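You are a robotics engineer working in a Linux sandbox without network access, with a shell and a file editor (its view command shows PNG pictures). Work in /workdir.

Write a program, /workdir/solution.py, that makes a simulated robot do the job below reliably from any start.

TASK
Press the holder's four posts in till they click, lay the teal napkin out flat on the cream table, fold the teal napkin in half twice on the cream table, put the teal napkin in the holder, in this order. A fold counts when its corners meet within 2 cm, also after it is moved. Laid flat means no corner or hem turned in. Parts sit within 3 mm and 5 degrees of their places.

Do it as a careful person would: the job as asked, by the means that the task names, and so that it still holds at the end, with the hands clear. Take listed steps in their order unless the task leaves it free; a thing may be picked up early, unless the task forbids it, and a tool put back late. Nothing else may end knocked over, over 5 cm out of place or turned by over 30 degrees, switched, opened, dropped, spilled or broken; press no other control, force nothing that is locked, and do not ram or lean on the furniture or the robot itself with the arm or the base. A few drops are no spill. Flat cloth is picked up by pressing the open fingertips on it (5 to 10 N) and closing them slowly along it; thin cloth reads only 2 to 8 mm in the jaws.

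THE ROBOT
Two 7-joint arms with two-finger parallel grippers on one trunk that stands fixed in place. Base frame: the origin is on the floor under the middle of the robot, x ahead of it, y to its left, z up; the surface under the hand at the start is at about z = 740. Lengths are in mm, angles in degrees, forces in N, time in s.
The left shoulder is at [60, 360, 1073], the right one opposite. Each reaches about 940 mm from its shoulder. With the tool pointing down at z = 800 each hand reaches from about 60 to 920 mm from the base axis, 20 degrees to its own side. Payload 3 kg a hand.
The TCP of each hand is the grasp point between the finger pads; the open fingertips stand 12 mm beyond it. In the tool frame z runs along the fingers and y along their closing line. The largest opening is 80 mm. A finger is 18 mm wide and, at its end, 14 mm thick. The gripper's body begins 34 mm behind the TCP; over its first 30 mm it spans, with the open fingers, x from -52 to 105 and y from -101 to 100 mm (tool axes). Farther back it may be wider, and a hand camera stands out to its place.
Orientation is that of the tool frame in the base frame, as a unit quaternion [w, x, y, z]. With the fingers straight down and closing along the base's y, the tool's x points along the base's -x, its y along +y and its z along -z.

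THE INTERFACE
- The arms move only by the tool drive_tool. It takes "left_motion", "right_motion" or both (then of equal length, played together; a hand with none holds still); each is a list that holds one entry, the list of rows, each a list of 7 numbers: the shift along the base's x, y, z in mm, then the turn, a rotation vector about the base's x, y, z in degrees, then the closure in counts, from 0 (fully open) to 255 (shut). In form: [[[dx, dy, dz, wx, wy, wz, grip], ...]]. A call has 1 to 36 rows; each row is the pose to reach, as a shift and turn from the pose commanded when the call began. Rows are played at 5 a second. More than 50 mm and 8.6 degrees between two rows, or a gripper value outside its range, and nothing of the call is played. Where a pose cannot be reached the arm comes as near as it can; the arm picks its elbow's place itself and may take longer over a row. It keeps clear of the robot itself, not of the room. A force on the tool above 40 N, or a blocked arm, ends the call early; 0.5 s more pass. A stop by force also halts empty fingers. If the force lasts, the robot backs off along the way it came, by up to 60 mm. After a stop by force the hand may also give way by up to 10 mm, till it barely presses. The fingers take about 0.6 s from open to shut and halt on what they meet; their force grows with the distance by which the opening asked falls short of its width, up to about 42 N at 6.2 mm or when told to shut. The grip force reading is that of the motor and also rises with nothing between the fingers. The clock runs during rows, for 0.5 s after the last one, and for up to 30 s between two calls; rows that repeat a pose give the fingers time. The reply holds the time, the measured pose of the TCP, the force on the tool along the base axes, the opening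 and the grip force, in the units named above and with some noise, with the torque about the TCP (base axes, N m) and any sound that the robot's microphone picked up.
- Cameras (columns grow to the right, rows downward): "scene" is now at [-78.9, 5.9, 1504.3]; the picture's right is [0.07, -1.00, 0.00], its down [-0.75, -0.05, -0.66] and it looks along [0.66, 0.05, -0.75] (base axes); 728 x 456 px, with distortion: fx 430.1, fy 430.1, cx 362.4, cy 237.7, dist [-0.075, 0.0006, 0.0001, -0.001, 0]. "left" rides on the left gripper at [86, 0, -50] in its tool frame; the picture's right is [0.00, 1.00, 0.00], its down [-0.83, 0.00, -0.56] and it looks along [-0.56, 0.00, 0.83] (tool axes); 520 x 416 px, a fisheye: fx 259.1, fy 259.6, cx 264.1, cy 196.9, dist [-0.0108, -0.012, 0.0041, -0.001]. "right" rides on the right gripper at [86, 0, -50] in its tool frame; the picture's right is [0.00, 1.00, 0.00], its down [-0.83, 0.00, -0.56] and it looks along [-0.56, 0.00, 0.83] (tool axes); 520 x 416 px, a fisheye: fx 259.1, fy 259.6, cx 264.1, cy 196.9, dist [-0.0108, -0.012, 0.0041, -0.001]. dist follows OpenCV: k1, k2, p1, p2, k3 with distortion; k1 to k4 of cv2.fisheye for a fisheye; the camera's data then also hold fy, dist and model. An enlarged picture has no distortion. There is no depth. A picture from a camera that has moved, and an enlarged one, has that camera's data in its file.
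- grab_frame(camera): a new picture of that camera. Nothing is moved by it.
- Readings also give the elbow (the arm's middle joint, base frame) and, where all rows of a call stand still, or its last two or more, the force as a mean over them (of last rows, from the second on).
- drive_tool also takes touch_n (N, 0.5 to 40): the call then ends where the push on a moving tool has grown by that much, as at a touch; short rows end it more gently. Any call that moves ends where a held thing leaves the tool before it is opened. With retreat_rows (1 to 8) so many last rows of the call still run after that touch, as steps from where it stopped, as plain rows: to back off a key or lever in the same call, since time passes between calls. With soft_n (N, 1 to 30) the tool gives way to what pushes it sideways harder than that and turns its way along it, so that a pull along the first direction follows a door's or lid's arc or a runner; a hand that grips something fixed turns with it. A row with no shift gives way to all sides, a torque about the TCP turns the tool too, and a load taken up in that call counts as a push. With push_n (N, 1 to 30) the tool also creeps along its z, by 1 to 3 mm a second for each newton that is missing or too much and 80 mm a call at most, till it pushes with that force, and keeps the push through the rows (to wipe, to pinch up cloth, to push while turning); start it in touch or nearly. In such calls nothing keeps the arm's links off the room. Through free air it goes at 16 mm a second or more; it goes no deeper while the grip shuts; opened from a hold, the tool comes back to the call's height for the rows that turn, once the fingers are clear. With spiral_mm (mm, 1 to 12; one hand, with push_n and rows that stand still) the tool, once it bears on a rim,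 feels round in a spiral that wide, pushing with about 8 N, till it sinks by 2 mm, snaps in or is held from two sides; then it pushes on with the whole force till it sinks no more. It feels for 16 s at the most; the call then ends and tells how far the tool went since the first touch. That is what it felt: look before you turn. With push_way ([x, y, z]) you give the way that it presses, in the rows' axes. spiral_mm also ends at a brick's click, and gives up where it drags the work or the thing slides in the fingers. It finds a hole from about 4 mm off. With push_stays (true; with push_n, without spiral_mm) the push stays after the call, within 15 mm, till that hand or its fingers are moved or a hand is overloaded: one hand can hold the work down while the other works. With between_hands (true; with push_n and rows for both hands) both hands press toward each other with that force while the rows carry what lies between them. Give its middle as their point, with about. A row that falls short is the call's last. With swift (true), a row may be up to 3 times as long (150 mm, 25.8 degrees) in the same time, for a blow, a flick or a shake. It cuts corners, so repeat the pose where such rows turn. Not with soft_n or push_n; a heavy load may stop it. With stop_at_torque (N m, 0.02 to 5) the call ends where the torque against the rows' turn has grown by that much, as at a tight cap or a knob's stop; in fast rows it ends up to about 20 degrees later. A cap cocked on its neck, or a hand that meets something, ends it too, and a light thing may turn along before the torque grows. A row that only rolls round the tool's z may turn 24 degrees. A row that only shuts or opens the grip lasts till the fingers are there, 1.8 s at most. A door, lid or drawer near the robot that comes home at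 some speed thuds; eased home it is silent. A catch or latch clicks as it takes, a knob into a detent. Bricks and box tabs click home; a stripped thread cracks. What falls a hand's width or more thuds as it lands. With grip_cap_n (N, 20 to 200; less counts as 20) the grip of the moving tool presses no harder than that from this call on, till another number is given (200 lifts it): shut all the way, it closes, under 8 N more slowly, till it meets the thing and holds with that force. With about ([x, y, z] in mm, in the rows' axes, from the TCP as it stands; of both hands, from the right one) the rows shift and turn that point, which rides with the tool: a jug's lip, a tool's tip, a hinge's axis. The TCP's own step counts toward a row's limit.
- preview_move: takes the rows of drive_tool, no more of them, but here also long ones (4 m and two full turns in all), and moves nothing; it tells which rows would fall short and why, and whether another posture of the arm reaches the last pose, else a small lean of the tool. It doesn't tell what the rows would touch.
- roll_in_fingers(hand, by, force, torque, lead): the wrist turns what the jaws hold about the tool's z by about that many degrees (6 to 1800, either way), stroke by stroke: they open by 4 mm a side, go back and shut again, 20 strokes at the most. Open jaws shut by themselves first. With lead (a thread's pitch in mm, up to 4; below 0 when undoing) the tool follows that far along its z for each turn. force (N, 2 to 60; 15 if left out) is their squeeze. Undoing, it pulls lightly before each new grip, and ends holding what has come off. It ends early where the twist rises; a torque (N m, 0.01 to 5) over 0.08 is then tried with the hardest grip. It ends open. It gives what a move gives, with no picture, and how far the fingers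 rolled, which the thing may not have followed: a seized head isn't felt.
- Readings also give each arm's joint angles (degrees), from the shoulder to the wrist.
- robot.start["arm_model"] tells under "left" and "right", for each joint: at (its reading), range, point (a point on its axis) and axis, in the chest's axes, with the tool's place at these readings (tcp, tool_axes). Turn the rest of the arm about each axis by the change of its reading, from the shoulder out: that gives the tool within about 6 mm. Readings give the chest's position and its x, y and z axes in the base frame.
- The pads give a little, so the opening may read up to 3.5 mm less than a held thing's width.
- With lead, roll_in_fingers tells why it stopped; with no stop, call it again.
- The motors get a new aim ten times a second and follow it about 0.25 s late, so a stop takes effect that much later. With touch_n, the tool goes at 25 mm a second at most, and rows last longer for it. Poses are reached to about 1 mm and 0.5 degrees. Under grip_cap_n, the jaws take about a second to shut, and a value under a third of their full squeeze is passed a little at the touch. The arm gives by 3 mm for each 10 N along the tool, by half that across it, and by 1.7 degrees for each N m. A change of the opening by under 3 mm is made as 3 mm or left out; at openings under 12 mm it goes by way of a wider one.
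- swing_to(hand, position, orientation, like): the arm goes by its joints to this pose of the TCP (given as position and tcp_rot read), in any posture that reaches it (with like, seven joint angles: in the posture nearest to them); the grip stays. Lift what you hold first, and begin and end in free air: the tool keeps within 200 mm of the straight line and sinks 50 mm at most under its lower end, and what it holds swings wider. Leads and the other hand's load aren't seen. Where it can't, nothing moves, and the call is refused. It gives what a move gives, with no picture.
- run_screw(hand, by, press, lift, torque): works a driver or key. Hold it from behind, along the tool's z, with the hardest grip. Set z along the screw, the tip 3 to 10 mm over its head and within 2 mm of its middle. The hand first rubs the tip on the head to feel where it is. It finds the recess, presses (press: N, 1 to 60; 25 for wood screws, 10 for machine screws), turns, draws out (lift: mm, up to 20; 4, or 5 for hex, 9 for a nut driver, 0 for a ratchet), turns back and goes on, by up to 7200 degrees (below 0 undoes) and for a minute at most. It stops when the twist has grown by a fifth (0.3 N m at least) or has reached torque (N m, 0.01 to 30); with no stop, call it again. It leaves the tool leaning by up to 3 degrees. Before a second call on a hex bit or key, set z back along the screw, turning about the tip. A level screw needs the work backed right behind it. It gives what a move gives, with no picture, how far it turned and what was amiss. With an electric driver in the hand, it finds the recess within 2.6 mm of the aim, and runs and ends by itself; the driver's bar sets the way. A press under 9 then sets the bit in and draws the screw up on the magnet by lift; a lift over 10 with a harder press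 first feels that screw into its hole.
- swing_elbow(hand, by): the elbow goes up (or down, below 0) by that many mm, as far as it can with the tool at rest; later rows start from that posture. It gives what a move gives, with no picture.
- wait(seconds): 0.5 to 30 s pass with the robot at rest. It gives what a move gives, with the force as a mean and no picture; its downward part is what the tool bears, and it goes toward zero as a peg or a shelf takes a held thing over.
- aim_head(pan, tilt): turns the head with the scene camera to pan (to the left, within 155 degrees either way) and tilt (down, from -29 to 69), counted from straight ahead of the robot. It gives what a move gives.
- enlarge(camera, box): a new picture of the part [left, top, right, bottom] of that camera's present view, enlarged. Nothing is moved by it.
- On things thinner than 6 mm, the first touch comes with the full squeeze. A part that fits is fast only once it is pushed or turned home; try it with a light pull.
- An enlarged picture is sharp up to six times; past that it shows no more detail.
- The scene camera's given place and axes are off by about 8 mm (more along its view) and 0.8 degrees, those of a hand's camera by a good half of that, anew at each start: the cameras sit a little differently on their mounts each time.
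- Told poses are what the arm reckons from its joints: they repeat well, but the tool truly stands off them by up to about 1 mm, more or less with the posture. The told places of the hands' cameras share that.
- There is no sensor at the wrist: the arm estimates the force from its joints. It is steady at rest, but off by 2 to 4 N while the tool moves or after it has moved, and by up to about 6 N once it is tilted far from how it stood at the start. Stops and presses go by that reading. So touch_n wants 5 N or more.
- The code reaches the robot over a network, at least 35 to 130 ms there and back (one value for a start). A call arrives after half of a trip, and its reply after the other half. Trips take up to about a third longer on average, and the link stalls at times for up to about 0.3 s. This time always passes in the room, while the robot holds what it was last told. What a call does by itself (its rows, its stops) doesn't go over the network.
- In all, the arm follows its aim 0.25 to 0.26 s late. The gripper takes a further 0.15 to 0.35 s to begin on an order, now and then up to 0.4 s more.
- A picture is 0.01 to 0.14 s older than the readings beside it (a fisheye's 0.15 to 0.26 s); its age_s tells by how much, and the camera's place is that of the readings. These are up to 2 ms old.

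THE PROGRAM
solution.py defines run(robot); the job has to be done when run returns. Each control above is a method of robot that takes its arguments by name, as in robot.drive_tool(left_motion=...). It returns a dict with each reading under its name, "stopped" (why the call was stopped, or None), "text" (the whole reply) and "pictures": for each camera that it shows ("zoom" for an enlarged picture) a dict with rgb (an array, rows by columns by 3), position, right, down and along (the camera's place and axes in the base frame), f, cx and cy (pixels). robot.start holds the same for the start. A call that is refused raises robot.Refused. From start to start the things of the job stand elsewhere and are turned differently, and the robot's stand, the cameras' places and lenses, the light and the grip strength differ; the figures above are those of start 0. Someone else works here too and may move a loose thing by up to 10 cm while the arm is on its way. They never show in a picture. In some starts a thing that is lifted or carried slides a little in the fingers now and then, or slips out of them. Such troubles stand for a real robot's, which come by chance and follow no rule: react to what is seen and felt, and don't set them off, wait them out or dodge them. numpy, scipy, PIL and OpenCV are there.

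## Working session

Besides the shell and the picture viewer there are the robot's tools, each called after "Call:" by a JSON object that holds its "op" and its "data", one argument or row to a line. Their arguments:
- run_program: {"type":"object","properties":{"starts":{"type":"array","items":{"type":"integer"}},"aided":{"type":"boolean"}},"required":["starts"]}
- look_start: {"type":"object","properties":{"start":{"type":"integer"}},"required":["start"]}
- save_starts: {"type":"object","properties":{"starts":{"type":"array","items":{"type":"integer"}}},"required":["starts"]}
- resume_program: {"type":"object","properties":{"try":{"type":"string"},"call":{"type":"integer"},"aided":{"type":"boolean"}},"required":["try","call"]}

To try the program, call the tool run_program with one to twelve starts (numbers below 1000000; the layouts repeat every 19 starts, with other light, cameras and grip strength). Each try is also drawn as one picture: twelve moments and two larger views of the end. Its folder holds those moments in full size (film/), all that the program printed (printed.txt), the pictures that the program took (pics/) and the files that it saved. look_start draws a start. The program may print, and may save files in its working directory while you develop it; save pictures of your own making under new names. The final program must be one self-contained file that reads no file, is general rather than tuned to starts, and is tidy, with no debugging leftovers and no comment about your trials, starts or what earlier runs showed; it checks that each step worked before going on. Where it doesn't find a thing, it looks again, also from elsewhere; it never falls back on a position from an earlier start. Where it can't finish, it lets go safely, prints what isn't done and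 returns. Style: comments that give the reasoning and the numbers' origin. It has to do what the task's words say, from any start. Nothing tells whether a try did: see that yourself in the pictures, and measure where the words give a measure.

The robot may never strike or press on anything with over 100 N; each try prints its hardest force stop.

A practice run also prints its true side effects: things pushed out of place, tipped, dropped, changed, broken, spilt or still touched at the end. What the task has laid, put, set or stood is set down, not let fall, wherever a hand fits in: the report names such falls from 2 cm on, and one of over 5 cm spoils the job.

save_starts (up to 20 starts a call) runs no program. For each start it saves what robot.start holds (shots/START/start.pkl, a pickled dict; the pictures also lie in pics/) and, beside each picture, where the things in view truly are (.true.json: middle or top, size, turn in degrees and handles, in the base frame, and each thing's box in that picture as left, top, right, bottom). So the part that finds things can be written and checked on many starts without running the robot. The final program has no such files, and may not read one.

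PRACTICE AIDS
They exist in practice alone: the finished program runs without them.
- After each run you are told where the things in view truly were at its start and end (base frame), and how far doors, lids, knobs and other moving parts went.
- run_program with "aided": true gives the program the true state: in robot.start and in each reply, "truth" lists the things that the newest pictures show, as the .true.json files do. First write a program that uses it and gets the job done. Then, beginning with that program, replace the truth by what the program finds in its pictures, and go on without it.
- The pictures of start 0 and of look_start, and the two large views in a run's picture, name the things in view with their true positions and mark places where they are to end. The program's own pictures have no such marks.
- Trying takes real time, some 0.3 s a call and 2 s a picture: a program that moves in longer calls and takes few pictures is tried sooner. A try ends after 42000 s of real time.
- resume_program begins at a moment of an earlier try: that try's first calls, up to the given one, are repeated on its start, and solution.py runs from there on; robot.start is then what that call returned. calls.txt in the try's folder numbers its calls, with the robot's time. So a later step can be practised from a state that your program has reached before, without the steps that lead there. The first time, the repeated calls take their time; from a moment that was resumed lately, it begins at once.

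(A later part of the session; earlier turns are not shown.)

```bash
cd /workdir && cat src/c_room.py
```

```text
# ---- The work place ----

PARK = {"left": Pose([430.0, 380.0, 1250.0]), "right": Pose([430.0, -330.0, 1250.0])}  # out of the head's view
TRAVEL_Z = 890.0    # a carried post's foot then clears the other posts and the crumpled napkin (about 830)
POST_JAWS = 32.0    # leaves 9 mm a side round a post
HOLDER_GRIP_Z = 792.0   # the TCP at a seated post: the hand's body is then 13 mm over the others
# The hand's body with its camera, and the wrist above it (tool axes), from the robot's description.
HAND_BODY = np.array([[x, y, z] for x, y in ((-40, -101), (-40, 101), (40, 101), (110, 25), (110, -25), (40, -101))
                      for z in (-34, -100)] + [[-55, 0, -200], [55, 0, -200], [0, 55, -200], [0, -55, -200]], float)


class Room:
    """What is known of the table and the rigid things on it, and safe ways round them."""

    def __init__(self, robot):
        self.rig = Rig(robot)
        self.cream = {}
        self.table = self.holder = self.block = None
        self.seated = set()     # the holder's holes that have their posts

    # -- moving --

    def wall_gap(self, pose):
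        """How far the hand stays inside the table's left, far and right edges, where walls and counter stand."""
        body = pose.p + HAND_BODY @ pose.rot.T
        u = heading(self.table[2])
        own = (body[:, :2] - self.table[:2]) @ np.array([u, left_of(u)]).T
        return min(TABLE_SIZE[0] / 2 - own[:, 0].max(), TABLE_SIZE[1] / 2 - np.abs(own[:, 1]).max())

    def pose_at(self, hand, p, prefer=None, turns=range(-180, 181, 5), tilts=(0,), spare=0.0):
        """A pose at p that reach and walls allow, turned and tilted as little as may be; or None."""
        prefer = bearing(hand, p) if prefer is None else prefer
        for tilt in tilts:
            poses = [tilted(p, prefer + turn, tilt) for turn in turns]
            poses = [pose for pose in poses if reaches(hand, pose, spare) and self.wall_gap(pose) > -10]
            if poses:
                return min(poses, key=lambda pose: abs(pose.yaw - prefer) - 4 * min(self.wall_gap(pose), 10))
        return None

    def travel(self, hand, goal, height=TRAVEL_Z, **options):
        """Up, across and down to a pose. False if the hand was stopped or fell short."""
        start = self.rig.pose(hand)
        way = [goal]
        if goal.p[2] < height:
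            way.insert(0, goal.at_height(height))
        if start.p[2] < height - 3:
            way.insert(0, start.at_height(height))
        if dist(start.p[:2], goal.p[:2]) < 25 and abs(start.yaw - goal.yaw) < 10:
            way = [goal]
        reply = self.rig.follow({hand: way}, **options)
        self.mind_elbow(hand)
        return not reply["stopped"] and dist(self.rig.pose(hand).p, goal.p) < 8

    def mind_elbow(self, hand):
        """Brings the elbow back over the arm's line when it has wandered: the wall is close on the left."""
        across = left_of(heading(bearing(hand, self.rig.pose(hand).p)))
        off = (np.array(self.rig.now[hand + "_elbow"][:2]) - SHOULDER[hand][:2]) @ across
        if abs(off) > 90:
            self.rig.note(self.rig.robot.swing_elbow(hand=hand, by=100))
            log("   elbow", hand, round(off), "->", self.rig.now[hand + "_elbow"], self.rig.now[hand + "_joint angles"])  # DEV

    def park(self, hands=HANDS, **options):
        ways = {}
        for hand in hands:
            start = self.rig.pose(hand)
            if dist(start.p, PARK[hand].p) > 10:
                ways[hand] = [start.at_height(max(start.p[2], TRAVEL_Z + 40)), PARK[hand]]
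        if ways:
            self.rig.follow(ways, **options)
        for hand in ways:
            self.mind_elbow(hand)

    def settle(self, hand, goal):
        """Takes out the millimetre or two by which a long move ends off its goal."""
        for _ in range(2):
            if dist(self.rig.pose(hand).p, goal.p) > 0.7:
                self.rig.go({hand: goal}, rest=1)

    # -- looking --

    def look_closely(self, outline):
        """An enlarged view from the head of that outline on the table."""
        return self.rig.enlarge(self.look("scene"), [at(p, TABLE_Z) for p in outline])

    def look(self, camera):
        view = self.rig.look(camera)
        if camera not in self.cream:
            # Before the table is found: the part ahead of the robot that any table it works at covers.
            area = (placed(rectangle(450, 750), (675, 75, 0)) if self.table is None
                    else placed(rectangle(*TABLE_SIZE), self.table))
            self.cream[camera] = cream_of(view, area)
        return view

    def find_things(self):
        """Table, holder and block from the head's camera, turning the head if one is missing."""
        for pan, tilt in ((8, 44), (20, 52), (-8, 52), (8, 36)):
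            if dist(self.rig.now["head pan, tilt"], (pan, tilt)) > 1:
                self.rig.note(self.rig.robot.aim_head(pan=pan, tilt=tilt))
            view, cream = self.look("scene"), self.cream["scene"]
            table = find_table(view, cream)
            holder = None if table is None else find_holder(view, cream, table)
            block = None if holder is None else find_block(view, cream, table, holder)
            if block is not None:
                self.table, self.holder, self.block = table, holder, block
                return view
        raise Trouble("the table, the holder or the posts' block was not found")

    def survey(self):
        """Finds the things, and the cameras' mount errors from the holder's holes seen from several sides."""
        self.park()
        scene = self.find_things()
        sightings = []

        def sight(camera, view):
            holder = find_holder(view, self.cream[camera], self.table)
            if holder is not None:
                holder[2] = self.holder[2] + wrap(holder[2] - self.holder[2], 90)
                if dist(holder[:2], self.holder[:2]) < 60:
                    sightings.extend((camera, view.picture, k, view.project(at(place, HOLDER_Z)))
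                                     for k, place in holes_in(view, holder).items())

        sight("scene", self.rig.enlarge(scene, [at(p, HOLDER_Z) for p in placed(rectangle(400, 400), self.holder)]))
        for hand in HANDS:
            away = heading(bearing(hand, self.holder))
            short = max(0.0, dist(self.holder[:2], SHOULDER[hand][:2]) - 720)
            spot = self.holder[:2] - away * short
            spot[1] = max(spot[1], self.table[1] - TABLE_SIZE[1] / 2 + 150)
            for turn, z in ((40, 950), (-35, 1000), (-115, 1000)):
                self.travel(hand, Pose(at(spot, z), angle_of(away) + turn * SIDE[hand], away * min(short / 8, 15)), rest=1)
                sight(hand, self.look(hand))
            self.park([hand])
        if min(sum(s[0] == camera for s in sightings) for camera in self.rig.mount) < 3:
            return False
        mounts, holder = fit_mounts(sightings, self.holder)
        self.rig.mount.update(mounts)
        self.find_things()
        if dist(holder[:2], self.holder[:2]) < 8:
            self.holder = holder
        return True

    def refind_holder(self):
        """The holder's pose anew from the head, with its holes keeping their numbers."""
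        self.park()
        holder = find_holder(self.look("scene"), self.cream["scene"], self.table)
        if holder is None:
            raise Trouble("the holder is no longer to be seen")
        holder[2] = self.holder[2] + wrap(holder[2] - self.holder[2], 90)
        self.holder = holder

    def refind_block(self):
        """The block's pose anew from the head, unless the closer look before still agrees with that."""
        self.park()
        block = find_block(self.look("scene"), self.cream["scene"], self.table, self.holder)
        if block is not None and dist(block[:2], self.block[:2]) > 18:
            self.block = np.r_[block[:2], self.block[2] + wrap(block[2] - self.block[2], 180)]

    def grip_post(self, hand, pose, foot_z):
        """Shuts the jaws on the upright post near that pose, after a last look; False if it isn't there."""
        self.travel(hand, pose.at_height(foot_z + POST_LENGTH + 47), opening=POST_JAWS, rest=1)
        place, score = find_upright_post(self.look(hand), self.cream[hand], pose.p, foot_z, 16.0)
        if score < POST_SEEN:
            return False
        pose = Pose(at(place, pose.p[2]), pose.yaw, pose.lean)
        above = pose.at_height(foot_z + POST_LENGTH + TIP + 6)
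        self.rig.go({hand: above})
        self.settle(hand, above)
        self.rig.go({hand: pose}, touch_n=8)
        if self.rig.pose(hand).p[2] < above.p[2] - 15:     # past the post's top, so it is between the fingers
            self.settle(hand, pose)
            self.rig.set_jaws([hand], 0.0, rows=2)
        log("  grip", hand, pose, "w", self.rig.width(hand), "t", self.rig.now["time_s"])  # DEV
        if not self.holds_post(hand):
            self.let_go_post(hand)
        return self.holds_post(hand)

    def holds_post(self, hand):
        return abs(self.rig.width(hand) - 2 * POST_RADIUS) < 3.0

    def let_go_post(self, hand):
        self.rig.set_jaws([hand], POST_JAWS, rows=3)
        self.rig.go({hand: self.rig.pose(hand).at_height(TRAVEL_Z)}, speed=150)

    def slide_holder(self, goal, near=10.0, square=5.0):
        """Slides the holder by a seated post to within `near` mm and `square` degrees of a pose."""
        for _ in range(6):
            self.refind_holder()
            log("  slide: holder", self.holder, "goal", goal, devtruth(self.rig, "napkin holder"), "t", self.rig.now["time_s"])  # DEV
            if dist(self.holder[:2], goal[:2]) < near and abs(self.holder[2] - goal[2]) < square:
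                return True
            move = next(filter(None, (self.holder_move(hand, self.holder + part * (goal - self.holder))
                                      for part in (1.0, 0.5) for hand in HANDS[::-1])), None)
            if move is None:
                return False
            hand, start, end = move
            if self.grip_post(hand, start, POST_FOOT_Z):
                self.rig.go({hand: end}, speed=60)
                log("    slid", start, end, self.rig.force(hand), self.rig.now[hand + "_ft_torque"])  # DEV
                self.let_go_post(hand)
        return False

    def holder_move(self, hand, goal):
        """(hand, pose at a post, pose at that post's goal), or None.

        A round post turns in the jaws under about 0.25 N m, so the one is taken about which the
        table's friction has the least moment: in line with the shift, or off it to suit the turn.
        """
        shift, turn = goal[:2] - self.holder[:2], goal[2] - self.holder[2]
        spin = 103.0 ** 2 * math.radians(turn)      # friction acts 103 mm from such a square's middle on average

        def moment(k):
            arms = [placed(HOLES[k], pose) - pose[:2] for pose in (self.holder, goal)]
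            return max(abs(spin - left_of(arm) @ shift) for arm in arms)

        for k in sorted(self.seated, key=moment):
            here, there = (at(placed(HOLES[k], pose), HOLDER_GRIP_Z) for pose in (self.holder, goal))
            for swing in sorted(range(-100, 101, 10), key=abs):
                yaw = bearing(hand, here) + swing - turn / 2
                ends = Pose(here, yaw), Pose(there, yaw + turn)
                if all(reaches(hand, pose, 5.0) and self.wall_gap(pose) > 5 for pose in ends):
                    return (hand, *ends)
        return None

    def sight_block(self):
        """The block's exact pose from close by; if it has been moved, the head finds it again."""
        for _ in range(3):
            spot = at(self.block, 915.0)
            spot[1] = min(spot[1], self.table[1] + TABLE_SIZE[1] / 2 - 115)
            spot[:2] = within_reach("left", spot, 750.0)
            along = wrap(self.block[2], 180)
            pose = self.pose_at("left", spot, along, tilts=(0, -15))
            if pose is not None and self.travel("left", pose, rest=1):
                view, cream = self.look("left"), self.cream["left"]
                rough = find_block(view, cream, self.table, self.holder)
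                if rough is not None:
                    rough[2] = self.block[2] + wrap(rough[2] - self.block[2], 180)
                    exact = refine_block(view, cream, rough)
                    near = dist(rough[:2], self.block[:2]) < 40
                    self.block = rough if exact is None else exact
                    if exact is not None and near:
                        return
                    continue
            self.refind_block()
        raise Trouble("the posts' block could not be made out")

    def teal_on_table(self, view, camera, chart):
        """The chart's cells where this view shows the napkin."""
        teal = view.sample(chart.grid(TABLE_Z + 1), tints(view, self.cream[camera]))[..., 0] < -0.15
        return teal & seen(view, chart.grid(TABLE_Z)) & chart.mask(placed(rectangle(*TABLE_SIZE), self.table))

    def level_at(self, p):
        """The height of what lies under a place: the holder's top or the table's."""
        outline = placed(rectangle(HOLDER_SIDE, HOLDER_SIDE), self.holder).astype(np.float32)
        return HOLDER_Z if cv2.pointPolygonTest(outline, (float(p[0]), float(p[1])), False) > 0 else TABLE_Z

    def free_table(self, chart):
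        """The chart's cells of the table that the holder and the block leave free."""
        return (chart.mask(placed(rectangle(*TABLE_SIZE), self.table))
                & ~chart.mask(placed(rectangle(HOLDER_SIDE, HOLDER_SIDE), self.holder))
                & ~chart.mask(placed(rectangle(*BLOCK_SIZE), self.block)))


def within_reach(hand, p, radius):
    """The level place nearest to p that lies within that radius of the hand's shoulder."""
    out = np.asarray(p[:2]) - SHOULDER[hand][:2]
    return SHOULDER[hand][:2] + unit(out) * min(np.linalg.norm(out), radius)
```

```bash
cd /workdir && cat src/d_posts.py; cat src/z1.py; cat src/build.py src/lg.sh src/dev.py src/sheet.py; nproc; free -g
```

```text
# ---- Step 1: the posts ----

POST_HOLD = 41.0    # the TCP above a held post's foot: the post's top stays 6 mm under the palm
STRAIGHT_DOWN = [0.0, 0.0, -1.0]


def snapped(reply):
    return "snap" in str(reply.get("heard"))


class Posts:
    """Takes the posts from their block and presses them into the holder."""

    def __init__(self, room):
        self.room, self.rig = room, room.rig
        self.in_block = [0, 1, 2, 3] * 2    # seats that may hold a post, each to be tried twice
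        self.loose = False                  # whether a post is out of the block and in no hand
        self.stood = None                   # where that post was stood, if it was

    def pose_over(self, hand, place, z, tilt=0.0, spare=0.0):
        """The pose that has a held post's foot at that place and height, or None."""
        return self.room.pose_at(hand, at(place, z + POST_HOLD), tilts=(tilt,), spare=spare)

    def lift(self, hand):
        self.rig.go({hand: self.rig.pose(hand).moved(22 * UP)}, speed=50)
        self.rig.go({hand: self.rig.pose(hand).at_height(TRAVEL_Z)})

    def take_from_block(self):
        """Takes the farthest post with the left hand, which may tilt for those close to its shoulder."""
        if not self.in_block:
            raise Trouble("a post is missing")
        self.room.sight_block()
        places = placed(SEATS, self.room.block)
        seat = max(self.in_block, key=lambda k: dist(places[k], SHOULDER["left"][:2]))
        # Within 55 degrees of crosswise, the fingers pass between the neighbours.
        pose = self.room.pose_at("left", at(places[seat], POST_FOOT_Z + POST_HOLD), wrap(self.room.block[2], 180),
                                 range(-55, 56, 5), (0, -10, -20, -30))
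        if pose is None:
            raise Trouble("a post in the block is out of reach")
        self.in_block.remove(seat)
        if not self.room.grip_post("left", pose, POST_FOOT_Z):
            return None
        self.in_block = [k for k in self.in_block if k != seat]
        self.lift("left")
        return "left"

    def take_upright(self, place, foot_z, hole):
        """Takes a post that stands free, if it can with a hand that reaches the hole."""
        for hand in sorted(HANDS, key=lambda h: not self.reached_by(h, hole)):
            pose = self.room.pose_at(hand, at(place, foot_z + POST_HOLD + 1), tilts=(0, 15, -20))
            if pose is not None:
                self.room.park([OTHER[hand]])
                if not self.room.grip_post(hand, pose, foot_z):
                    return None
                self.lift(hand)
                return hand
        return None

    def take_lying(self, post, level):
        """One hand takes a lying post by its foot and offers the ball to the other, which is returned."""
        # The ball must point away from the camera, where the hand's body is short.
        grip = at(placed([12.0 - POST_LENGTH / 2, 0.0], post), level + TIP + 1.5)
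        options = []
        for hand in HANDS:
            middle = bearing(hand, grip) + np.mean(ROLL_RANGE[hand])
            yaw = middle + wrap(post[2] - middle)
            pose = self.room.pose_at(hand, grip, yaw, range(-30, 31, 5), (0, 12, -15, -28))
            if pose is not None:
                options.append((abs(pose.yaw - yaw) + abs(pose.tilt), hand, pose))
        if not options:
            return None
        _, giver, pose = min(options, key=lambda option: option[0])
        taker = OTHER[giver]
        self.room.park([taker])
        pose = pose.moved(9 * abs(math.sin(math.radians(pose.tilt))) * UP)     # a tilted finger's corner dips
        self.room.travel(giver, pose.moved(30 * UP), opening=POST_JAWS)
        self.room.settle(giver, pose.moved(30 * UP))
        self.rig.go({giver: pose}, touch_n=8)
        self.rig.set_jaws([giver], 0.0, rows=3)
        log("  lying grip", giver, pose, self.rig.pose(giver), self.rig.width(giver))  # DEV
        if not self.room.holds_post(giver):
            self.room.let_go_post(giver)
            return None
        self.lift(giver)
        # Each hand leans by 45 degrees, and their jaws cross, so that the second pair sets the post straight.
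        toward = np.array([0.0, -SIDE[giver]])
        offer = tilted(at((self.room.table[0] - 100, 0.0), 930.0), angle_of(toward), pose.tilt + 45)
        if not self.room.travel(giver, Pose(offer.p, offer.yaw, pose.tilt * toward)):
            return giver
        self.rig.go({giver: offer}, rest=1)
        self.room.settle(giver, offer)
        along, under = unit(at(toward, 1)), unit(at(toward, -1))
        take = Pose(offer.p + (pose.p[2] - level - POST_RADIUS) * under + (POST_HOLD + 5 - 12) * along, 0.0, -45 * toward)
        self.rig.go({taker: take.moved(90 * along)}, opening=POST_JAWS)
        self.room.settle(taker, take.moved(90 * along))
        self.rig.go({taker: take}, speed=60, rest=1)
        self.room.settle(taker, take)
        self.rig.set_jaws([taker], 0.0, rows=3)
        log("  handover", offer, take, self.rig.pose(taker), self.rig.width(giver), self.rig.width(taker), self.rig.force(taker))  # DEV
        holder = taker if self.room.holds_post(taker) else giver
        self.rig.set_jaws([OTHER[holder]], POST_JAWS)
        self.rig.go({giver: offer.moved(-70 * along), taker: take.moved(70 * along)})
        self.rig.go({h: Pose(self.rig.pose(h).p + [0, 80 * SIDE[h], 0], self.rig.pose(h).yaw) for h in HANDS})
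        self.room.park([OTHER[holder]])
        return holder

    def views_of_table(self):
        """The head's view, and then the hands' views behind what hides things from it."""
        table = self.room.table
        self.room.park()
        yield "scene", self.room.look_closely(placed(rectangle(*TABLE_SIZE), table))
        for hand in HANDS:
            for spot in ((120, 300), (120, 60), (-150, 250)):
                place = within_reach(hand, placed(spot * np.array([1, SIDE[hand]]), table), 720.0)
                pose = self.room.pose_at(hand, at(place, 1000.0), tilts=(0, -20))
                if pose is not None and self.room.travel(hand, pose, rest=1):
                    yield hand, self.room.look(hand)
            self.room.park([hand])

    def take_loose(self, hole):
        """Takes the post that was stood for the other hand, or seeks one that has fallen or been moved."""
        stood, self.stood = self.stood, None
        if stood is not None:
            return self.take_upright(stood, TABLE_Z, hole)
        room = self.room
        room.refind_holder()
        room.refind_block()
        stake = [at(p, z) for p in rectangle(16, 16) for z in (HOLDER_Z, POST_FOOT_Z + POST_LENGTH + 2)]
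        known = [stake + at(placed(HOLES[k], room.holder), 0) for k in room.seated]
        known += [stake + at(placed(SEATS[k], room.block), 0) for k in set(self.in_block)]
        known += [np.array([at(p, z) for p in placed(rectangle(*BLOCK_SIZE), room.block) for z in (TABLE_Z, BLOCK_Z)])]
        for camera, view in self.views_of_table():
            bar = find_beech_bar(view, room.cream[camera], room.table, known)
            if bar is None:
                continue
            level = room.level_at(bar)
            bar[:2] = view.on_level(view.project(at(bar, TABLE_Z + 12)), level + POST_RADIUS)[0]
            foot = bar[:2] + 25 * unit(view.eye[:2] - bar[:2])
            # Seen from its side, a lying post shows which end is the ball, and an upright one shows as such.
            hand = min(HANDS, key=lambda h: abs(dist(bar[:2], SHOULDER[h][:2]) - 550))
            side = bearing(hand, bar) + wrap(bar[2] + 90 - bearing(hand, bar), 180)
            pose = room.pose_at(hand, at(within_reach(hand, bar, 760.0), level + 125), side, tilts=(0, -20))
            room.park([OTHER[hand]])
            if pose is None or not room.travel(hand, pose, rest=1):
                continue
            close, cream = room.look(hand), room.cream[hand]
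            post, lying = find_lying_post(close, cream, bar, level)
            levels = (TABLE_Z,) if level == TABLE_Z else (HOLDER_Z, HOLDER_Z - 10)      # on the holder or in a hole
            place, upright, foot_z = max(((*find_upright_post(close, cream, foot, z, 24.0), z) for z in levels),
                                         key=lambda fit: fit[1])
            log("  loose", bar, "lying", post, round(lying, 2), "upright", place, round(upright, 2), devtruth(self.rig, "beech post"))  # DEV
            if max(lying, upright) > POST_SEEN:
                return self.take_lying(post, level) if lying > upright else self.take_upright(place, foot_z, hole)
        # It is not on the table, so it may have dropped back into its seat.
        self.loose, self.in_block = False, self.in_block + [k for k in range(4) if k not in self.in_block]
        return None

    def relay_spot(self):
        """Open table that both hands reach, where a post can stand while the hands change."""
        chart = Chart(self.room.table, np.array([360.0, 510.0]), 5.0)
        teal = self.room.teal_on_table(self.room.look("scene"), "scene", chart)
        space = ndimage.distance_transform_edt(self.room.free_table(chart) & ~teal) * chart.step
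        places = chart.grid(0)[..., :2]
        for hand in HANDS:
            radius = np.linalg.norm(places - SHOULDER[hand][:2], axis=-1)
            space[(radius > 740) | (radius < 350)] = 0
        score = np.minimum(space, 80) - 0.02 * np.linalg.norm(places - self.room.holder[:2], axis=-1)
        return places[np.unravel_index(score.argmax(), score.shape)]

    def bear(self, hand, pose):
        """Lowers the held post till its foot bears, and tells whether it clicked on the way.

        It begins 34 mm up, since the post may have slid down in the fingers. A touch can be
        a false one, so a light push finishes the way.
        """
        self.rig.go({hand: pose.moved(34 * UP)}, rest=1)
        self.room.settle(hand, pose.moved(34 * UP))
        replies = [self.rig.go({hand: pose.moved(-16 * UP)}, touch_n=6),
                   self.rig.set_jaws([hand], 0.0, rest=5, push_n=5, push_way=STRAIGHT_DOWN)]
        log("  bear", self.rig.pose(hand), self.rig.force(hand))  # DEV
        return any(map(snapped, replies))

    def stand(self, hand):
        """Stands the held post on open table and leaves it."""
        spot = self.relay_spot()
        pose = self.pose_over(hand, spot, TABLE_Z, self.rig.pose(hand).tilt) or self.pose_over(hand, spot, TABLE_Z)
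        self.room.travel(hand, pose.moved(34 * UP))
        if self.room.holds_post(hand):
            self.bear(hand, pose)
            self.stood = spot
        self.room.let_go_post(hand)

    def press_home(self, hand, pose):
        """Sets the held post into the hole at that pose and presses it till it clicks."""
        def height():
            return self.rig.pose(hand).p[2]

        def push(force):
            reply = self.rig.set_jaws([hand], 0.0, rest=6, push_n=force, push_way=STRAIGHT_DOWN)
            log("  push", force, self.rig.pose(hand), self.rig.force(hand), snapped(reply), "t", self.rig.now["time_s"])  # DEV
            return snapped(reply)

        if self.bear(hand, pose):
            return True
        # The foot drops 10 mm into the hole before it meets the catch. If the hand stays higher, the
        # foot is on the rim or the post has slid in the fingers: a touch beside the hole tells which.
        rim = pose.p[2]
        if height() > rim - 5:
            self.rig.go({hand: pose.moved(34 * UP)}, speed=80)
            self.bear(hand, pose.moved(at(22 * unit(self.room.holder[:2] - pose.p[:2]), 0)))
            rim = height()
            # A foot that is rubbed over the rim turns the post in the jaws, so it is set down
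            # afresh at each place; mostly the error lies along the pads, which don't centre it.
            for offset in ((0, 0), (2.5, 0), (-2.5, 0), (0, 2.5), (0, -2.5), (5, 0), (-5, 0)):
                over = Pose(at(placed(offset, (*pose.p[:2], pose.yaw)), rim + 5), pose.yaw, pose.lean)
                self.rig.follow({hand: [self.rig.pose(hand).at_height(rim + 5), over]}, speed=50, rest=1)
                if not self.room.holds_post(hand):
                    return False
                if push(5):
                    return True
                if height() < rim - 5:
                    break
        return rim - 15 < height() < rim - 5 and (push(30) or push(30))

    def insert(self, hand, hole):
        """Presses the held post into that hole; True once it has clicked."""
        tilt = self.rig.pose(hand).tilt
        for _ in range(3):
            place = placed(HOLES[hole], self.room.holder)
            pose = self.pose_over(hand, place, HOLDER_Z, tilt)
            if pose is None:
                return False
            # From 15 mm back and 60 mm up, the camera sees the hole past the post's foot.
            self.room.travel(hand, pose.moved(at(-15 * heading(pose.yaw), 60)), rest=1)
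            if not self.room.holds_post(hand):
                return False
            found = find_hole(self.room.look(hand), place, 14.0)
            log("  hole", hole, place, "seen", found, devtruth(self.rig, "beech post"))  # DEV
            if found is None:
                self.room.refind_holder()
            elif self.press_home(hand, Pose(at(found, pose.p[2]), pose.yaw, pose.lean)):
                self.room.let_go_post(hand)
                self.room.seated.add(hole)
                return True
            else:
                self.rig.go({hand: self.rig.pose(hand).moved(30 * UP)}, speed=50)
        return False

    def reached_by(self, hand, hole, tilt=0.0):
        place = placed(HOLES[hole], self.room.holder)
        return all(self.pose_over(hand, place, HOLDER_Z + lift, tilt, spare=5.0) for lift in (0, 60))

    def next_hole(self):
        """An empty hole within reach; if there is none, the holder is drawn nearer."""
        for _ in range(3):
            empty = sorted(set(range(4)) - self.room.seated,
                           key=lambda k: -dist(placed(HOLES[k], self.room.holder), SHOULDER["left"][:2]))
            for hand in HANDS:
                for hole in empty:
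                    if self.reached_by(hand, hole):
                        return hole
            # 620 mm from the shoulder, every hole lies within the 765 that a hand reaches upright.
            self.room.slide_holder(np.r_[within_reach("right", self.room.holder, 620.0), self.room.holder[2]], 20, 20)
        raise Trouble("a hole of the holder is out of reach")

    def run(self):
        for _ in range(20):     # a post takes one round, two if it changes hands, more if it slips
            hole = self.next_hole()
            hand = self.take_loose(hole) if self.loose else self.take_from_block()
            if hand is None:
                continue
            devdrop(self, hand)  # DEV
            self.loose = not (self.reached_by(hand, hole, self.rig.pose(hand).tilt) and self.insert(hand, hole))
            if len(self.room.seated) == 4:
                return
            if self.loose and self.room.holds_post(hand):
                self.stand(hand)
            if not self.loose and hand == "right":
                self.room.park([hand])
        raise Trouble("a post would not go in")
def devdrop(posts, hand): pass  # DEV
DROPS=[]
def devdrop(posts,hand):
    if DROPS and not posts.loose:
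        d=DROPS.pop(); room=posts.room
        p=placed(d[:2],room.table); p=within_reach(hand,p,700)
        if room.level_at(p)>745: z=758
        else: z=740
        room.travel(hand,tilted(at(p,z+60),bearing(hand,p)+d[2],-30))
        room.let_go_post(hand); room.rig.set_jaws([hand],0.0); log('DROPPED',p)
def run(robot):
    t0=time.time()
    room=Room(robot)
    rng=np.random.default_rng(int(robot.start['pictures']['scene']['rgb'].sum()))
    DROPS.extend([(rng.uniform(-250,-50),rng.uniform(-150,50),rng.uniform(-90,60)),(rng.uniform(50,200),rng.uniform(0,300),rng.uniform(-90,60))])
    try:
        log('survey',room.survey(),room.table,room.holder,room.block,room.rig.now['time_s'])
        Posts(room).run()
        log('posts done',room.rig.now['time_s'])
        aside=np.array([np.clip(room.holder[0],room.table[0]-195,660), room.table[1]-495+142, 90*round(room.holder[2]/90)])
        print('aside',room.slide_holder(aside))
    except Trouble as e:
        print('trouble',e)
    room.park(); room.look('scene')
    print(room.seated, round(time.time()-t0), room.rig.now['time_s'])
import sys,glob,re
# usage: build.py main_file [final]
parts=sorted(glob.glob('/workdir/src/[a-y]_*.py'))+[f'/workdir/src/{sys.argv[1]}']
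final=len(sys.argv)>2
out=[]
for p in parts:
    t=open(p).read()
    if final:
        t=re.sub(r'(?ms)^[ ]*# DEV<\n.*?^[ ]*# DEV>\n','',t)
        t=''.join(l for l in t.splitlines(True) if '# DEV' not in l)
    out.append(t.strip('\n')+'\n')
src='\n\n'.join(out)
src=re.sub(r'\n{4,}','\n\n\n',src)
compile(src,'solution.py','exec')
open('/workdir/solution.py','w').write(src)
print(len(src.splitlines()),'lines')
#!/bin/bash
# usage: lg.sh RUNDIR [head lines] [width]
grep -v '   holder \[\|mounts\|   block \[' $1/log.txt | sed 's/; the commanded pose.*{/ {/; s/the force on the tool changed by as much as was asked/touch/; s/stopped in //; s/  */ /g' | cut -c1-${3:-170} | sed -n "${2:-1,40}p"
import sys,glob,json,pickle,os
sys.path.insert(0,'/workdir/src')
import numpy as np, cv2
def load_mod():
    import types
    m=types.ModuleType('sol')
    src='\n'.join(open(p).read() for p in sorted(glob.glob('/workdir/src/[a-y]_*.py')))
    open('/tmp/sol_dev.py','w').write(src)
    exec(compile(src,'/tmp/sol_dev.py','exec'),m.__dict__); m.log=lambda *a: (print(*a) if os.environ.get('V') else None)
    return m
def pic(path):
    path=path[:-4] if path.endswith('.png') else path
    p=json.load(open(path+'.json'))
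    for k in ('position','right','down','along','dist'):
        if k in p: p[k]=np.array(p[k],float)
    p['rgb']=cv2.imread(path+'.png')[...,::-1].copy(); return p
def sheet(ims,cols,W=None,name='a'):
    out=[]
    for im in ims:
        im=np.asarray(im)
        if im.dtype==bool: im=im.astype(np.uint8)*255
        if im.ndim==2: im=np.dstack([im]*3)
        im=np.clip(im,0,255).astype(np.uint8)
        if W: im=cv2.resize(im,None,fx=W/im.shape[1],fy=W/im.shape[1],interpolation=cv2.INTER_AREA)
        out.append(im)
    H=max(i.shape[0] for i in out); Wd=max(i.shape[1] for i in out)
    o=np.zeros((H*((len(out)+cols-1)//cols),Wd*cols,3),np.uint8)
    for k,im in enumerate(out): o[k//cols*H:k//cols*H+im.shape[0],k%cols*Wd:k%cols*Wd+im.shape[1]]=im
    cv2.imwrite(f'/workdir/v/{name}.png',o[...,::-1])
from layouts import layout, rect
import re
def mounts(d):
    l=[x for x in open(d+'/log.txt') if 'mounts' in x][0]
    return {c:np.array([float(v) for v in re.findall(r'-?[\d.]+',s)]) for c,s in re.findall(r"'(\w+)': array\(\[([^\]]*)\]",l)}
import sys,glob,cv2,numpy as np,os
# usage: sheet.py runglob cols width [filters...]
run=sys.argv[1]; cols=int(sys.argv[2]); W=int(sys.argv[3]); flt=sys.argv[4:]
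fs=[]
for d in sorted(glob.glob(f'/workdir/runs/{run}*') if '_start' not in run else glob.glob(f'/workdir/runs/{run}')):
    fs+=sorted(glob.glob(d+'/pics/*.png'))+sorted(f for f in glob.glob(d+'/*.png')+glob.glob(d+'/*/*.png')+glob.glob(d+'/*.jpg') if 'film' not in f and '/pics/' not in f)
fs=[f for f in fs if '/pics/000_' not in f]
def ok(f):
    b=os.path.basename(f)
    for x in flt:
        if '-' in x and x.replace('-','').isdigit():
            lo,hi=map(int,x.split('-')); n=b.split('_')[0]
            if n.isdigit() and lo<=int(n)<=hi and '/pics/' in f: return True
        elif x in b: return True
    return not flt
fs=[f for f in fs if ok(f)]
ims=[cv2.imread(f) for f in fs]
A=float(os.environ.get('A',.8))
H=max(int(i.shape[0]*min(W/i.shape[1],W*A/i.shape[0])) for i in ims)+1
out=[]
for f,im in zip(fs,ims):
    s=min(W/im.shape[1],W*A/im.shape[0]); im=cv2.resize(im,None,fx=s,fy=s,interpolation=cv2.INTER_AREA)
    if '/pics/' in f: im=np.clip(255*(im/255.)**.75,0,255).astype(np.uint8)
    o=np.zeros((H,W,3),np.uint8); o[:im.shape[0],:im.shape[1]]=im[:H,:W]
    cv2.putText(o,f.split('/')[3].split('start')[-1]+':'+os.path.basename(f)[:-4],(3,14),0,.45,(0,255,255),1); out.append(o)
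while len(out)%cols: out.append(out[0]*0)
cv2.imwrite('/workdir/v/a.png',np.vstack([np.hstack(out[k:k+cols]) for k in range(0,len(out),cols)]))
print(len(fs),'pictures')
2
               total        used        free      shared  buff/cache   available
Mem:               3           0           3           0           0           3
Swap:              0           0           0
```

View /workdir/start0/pics/000_scene.png

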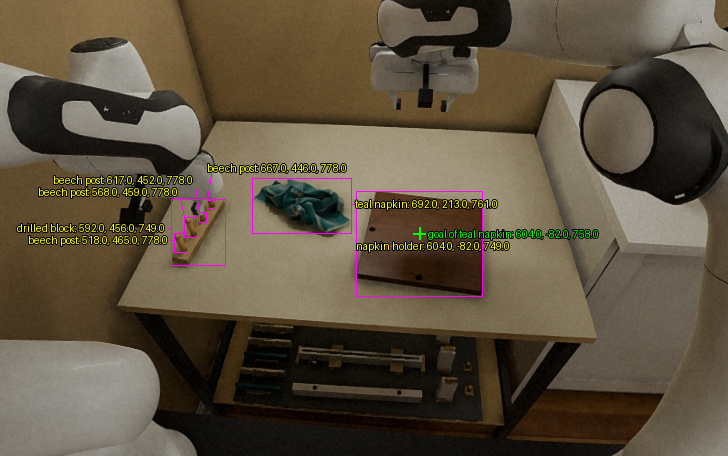

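```bash
cd /workdir && cat src/x2.py src/x3.py; ls runs/003_start0 runs/003_start0/pics runs/004_start0/pics runs/005_start5/pics | tr '\n' ' '; for d in runs/01[01]_*; do echo $d $(tail -1 $d/calls.txt | cut -c1-60) $(tail -3 $d/printed.txt | tr '\n' ' ' | cut -c1-120); done; python3 -c "
import json
t=json.load(open('shots/0/pics/000_scene.true.json'))
t=t['things'] if isinstance(t,dict) else t
for x in t:
    if 'napkin' in x['name']: print(x)
"
```

```text
def truth(rig,name):
    t=rig.now['truth']; t=t['things'] if isinstance(t,dict) else t
    return [x for x in t if x['name']==name]
def st(rig,h,tag): log(tag,h,'t',rig.now['time_s'],rig.pose(h),'F',rig.force(h),'w',rig.width(h),'gf',rig.now[h+'_grasp_force'],'elb',rig.now[h+'_elbow'],'j',rig.now[h+'_joint angles'])
def run(robot):
    rig=Rig(robot); t0=time.time()
    H=truth(rig,'napkin holder')[0]; B=truth(rig,'drilled block')[0]
    hp=[*H['centre'][:2],H['yaw']]
    holes=placed([[121,0],[0,121],[-121,0],[0,-121]],hp)
    holes=sorted(holes,key=lambda p:dist(p,SHOULDER['left'][:2]))
    posts=placed([[k,0] for k in(-75,-25,25,75)],[*B['centre'][:2],B['yaw']+90])
    rig.go({'right':Pose([430,-330,1250])})
    for k,(po,ho) in enumerate(zip(posts[:3],holes)):
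        yaw=B['yaw']+90
        rig.go({'left':Pose(at(po,880),yaw)},opening=32)
        rig.go({'left':Pose(at(po,795),yaw)},rest=1); st(rig,'left','at post')
        rig.set_jaws(['left'],0); st(rig,'left','closed')
        rig.follow({'left':[Pose(at(po,820),yaw)]},speed=50); st(rig,'left','out')
        yaw2=bearing('left',ho)
        off=np.array([[0,0],[2.5,0],[0,0]][k])
        rig.follow({'left':[Pose(at(po,900),yaw),Pose(at(ho,900),yaw2),Pose(at(ho+off,830),yaw2)]}); st(rig,'left','over')
        rig.look('left'); log(truth(rig,'beech post'))
        rig.go({'left':Pose(at(ho+off,812),yaw2)},rest=2); st(rig,'left','near')
        if k==0:
            for F in (3,5,8,12,18,25,30):
                r=rig.set_jaws(['left'],0,rest=6,push_n=F); st(rig,'left',f'push{F}'); log([l for l in r['text'].split('\n') if not l.startswith(('left_','right','chest','head','left j'))])
        else:
            r=rig.set_jaws(['left'],0,rest=2,push_n=30,spiral_mm=4); st(rig,'left','spiral'); log([l for l in r['text'].split('\n') if not l.startswith(('left_','right','chest','head','left j'))], [k for k in r if not k.startswith(('left','right'))])
        rig.set_jaws(['left'],32)
        rig.go({'left':rig.pose('left').at_height(900)})
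        rig.look('left'); log([(p['centre'],p['tilt'],p['foot_top_z']) for p in truth(rig,'beech post')]); log(time.time()-t0)
def run(robot):
    room=Room(robot); rig=room.rig; room.table=np.array([770,20,0.])
    v=rig.look('scene')
    rig.enlarge(v,[at(p,758) for p in placed(rectangle(120,120),(606,-48,0))])
    log(devtruth(rig,'beech post'))
    for yaw,z in((-14,850),(-104,850),(-60,820)):
        room.travel('left',Pose([606,-48,z],yaw),rest=2,opening=60.)
        rig.look('left'); log([x for x in rig.now['truth'] if x['name']=='beech post'] if isinstance(rig.now['truth'],list) else rig.now['truth'])
runs/003_start0: calls.txt film film.png pics printed.txt solution.py  runs/003_start0/pics: 000_left.json 000_left.png 000_right.json 000_right.png 000_scene.json 000_scene.png 001_zoom.json 001_zoom.png 003_left.json 003_left.png 004_zoom.json 004_zoom.png 006_left.json 006_left.png 007_right.json 007_right.png 008_zoom.json 008_zoom.png  runs/004_start0/pics: 000_left.json 000_left.png 000_right.json 000_right.png 000_scene.json 000_scene.png 007_left.json 007_left.png 010_left.json 010_left.png 012_scene.json 012_scene.png 014_scene.json 014_scene.png 016_scene.json 016_scene.png  runs/005_start5/pics: 000_left.json 000_left.png 000_right.json 000_right.png 000_scene.json 000_scene.png 001_zoom.json 001_zoom.png 018_zoom.json 018_zoom.png 019_left.json 019_left.png 025_zoom.json 025_zoom.png runs/010_start0 115 211.9 s grab_frame aside True {0, 1, 2, 3} 259 211.6
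runs/010_start1 121 239.8 s grab_frame trouble lost a post {0, 2} 321 239.7
runs/010_start15 148 273.0 s grab_frame aside False {0, 1, 2, 3} 305 272.9
runs/010_start16 111 212.8 s grab_frame aside True {0, 1, 2, 3} 265 212.5
runs/010_start17 44 89.7 s grab_frame trouble lost a post set() 125 89.3
runs/010_start18 177 345.1 s grab_frame aside True {0, 1, 2, 3} 389 344.8
runs/010_start5 28 54.2 s grab_frame trouble lost a post set() 68 54.2
runs/010_start7 135 268.1 s grab_frame aside False {0, 1, 2, 3} 322 268.0
runs/011_start1 129 248.3 s grab_frame trouble lost a post {2} 297 248.2
runs/011_start15 106 202.8 s grab_frame trouble lost a post {3} 244 202.7
runs/011_start17 194 339.1 s grab_frame aside True {0, 1, 2, 3} 335 338.7
runs/011_start32 42 68.5 s grab_frame trouble lost a post set() 65 68.4
runs/011_start5 178 303.9 s grab_frame aside True {0, 1, 2, 3} 315 303.5
runs/011_start7 102 193.4 s grab_frame trouble lost a post {0} 233 193.3
{'name': 'napkin holder', 'centre': [604.0, -82.0, 749.0], 'size': [270.0, 270.0, 18.0], 'yaw': -96.0, 'tilt': 0, 'foot_top_z': [740.0, 758.0], 'box': [356, 191, 482, 296]}
{'name': 'teal napkin', 'centre': [692.0, 213.0, 761.0], 'corners': [[653.0, 93.0, 747.0], [778.0, 303.0, 748.0], [718.0, 358.0, 741.0], [602.0, 145.0, 752.0]], 'top_z': 816.0, 'own_corners': [[635.0, 243.0, 756.0], [653.0, 93.0, 747.0], [706.0, 264.0, 787.0], [718.0, 358.0, 741.0]], 'lies_open': 0.2, 'box': [252, 178, 351, 233]}
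```

```bash
cd /workdir && python3 src/sheet.py 005 4 400 zoom left
```

```text
12 pictures
```

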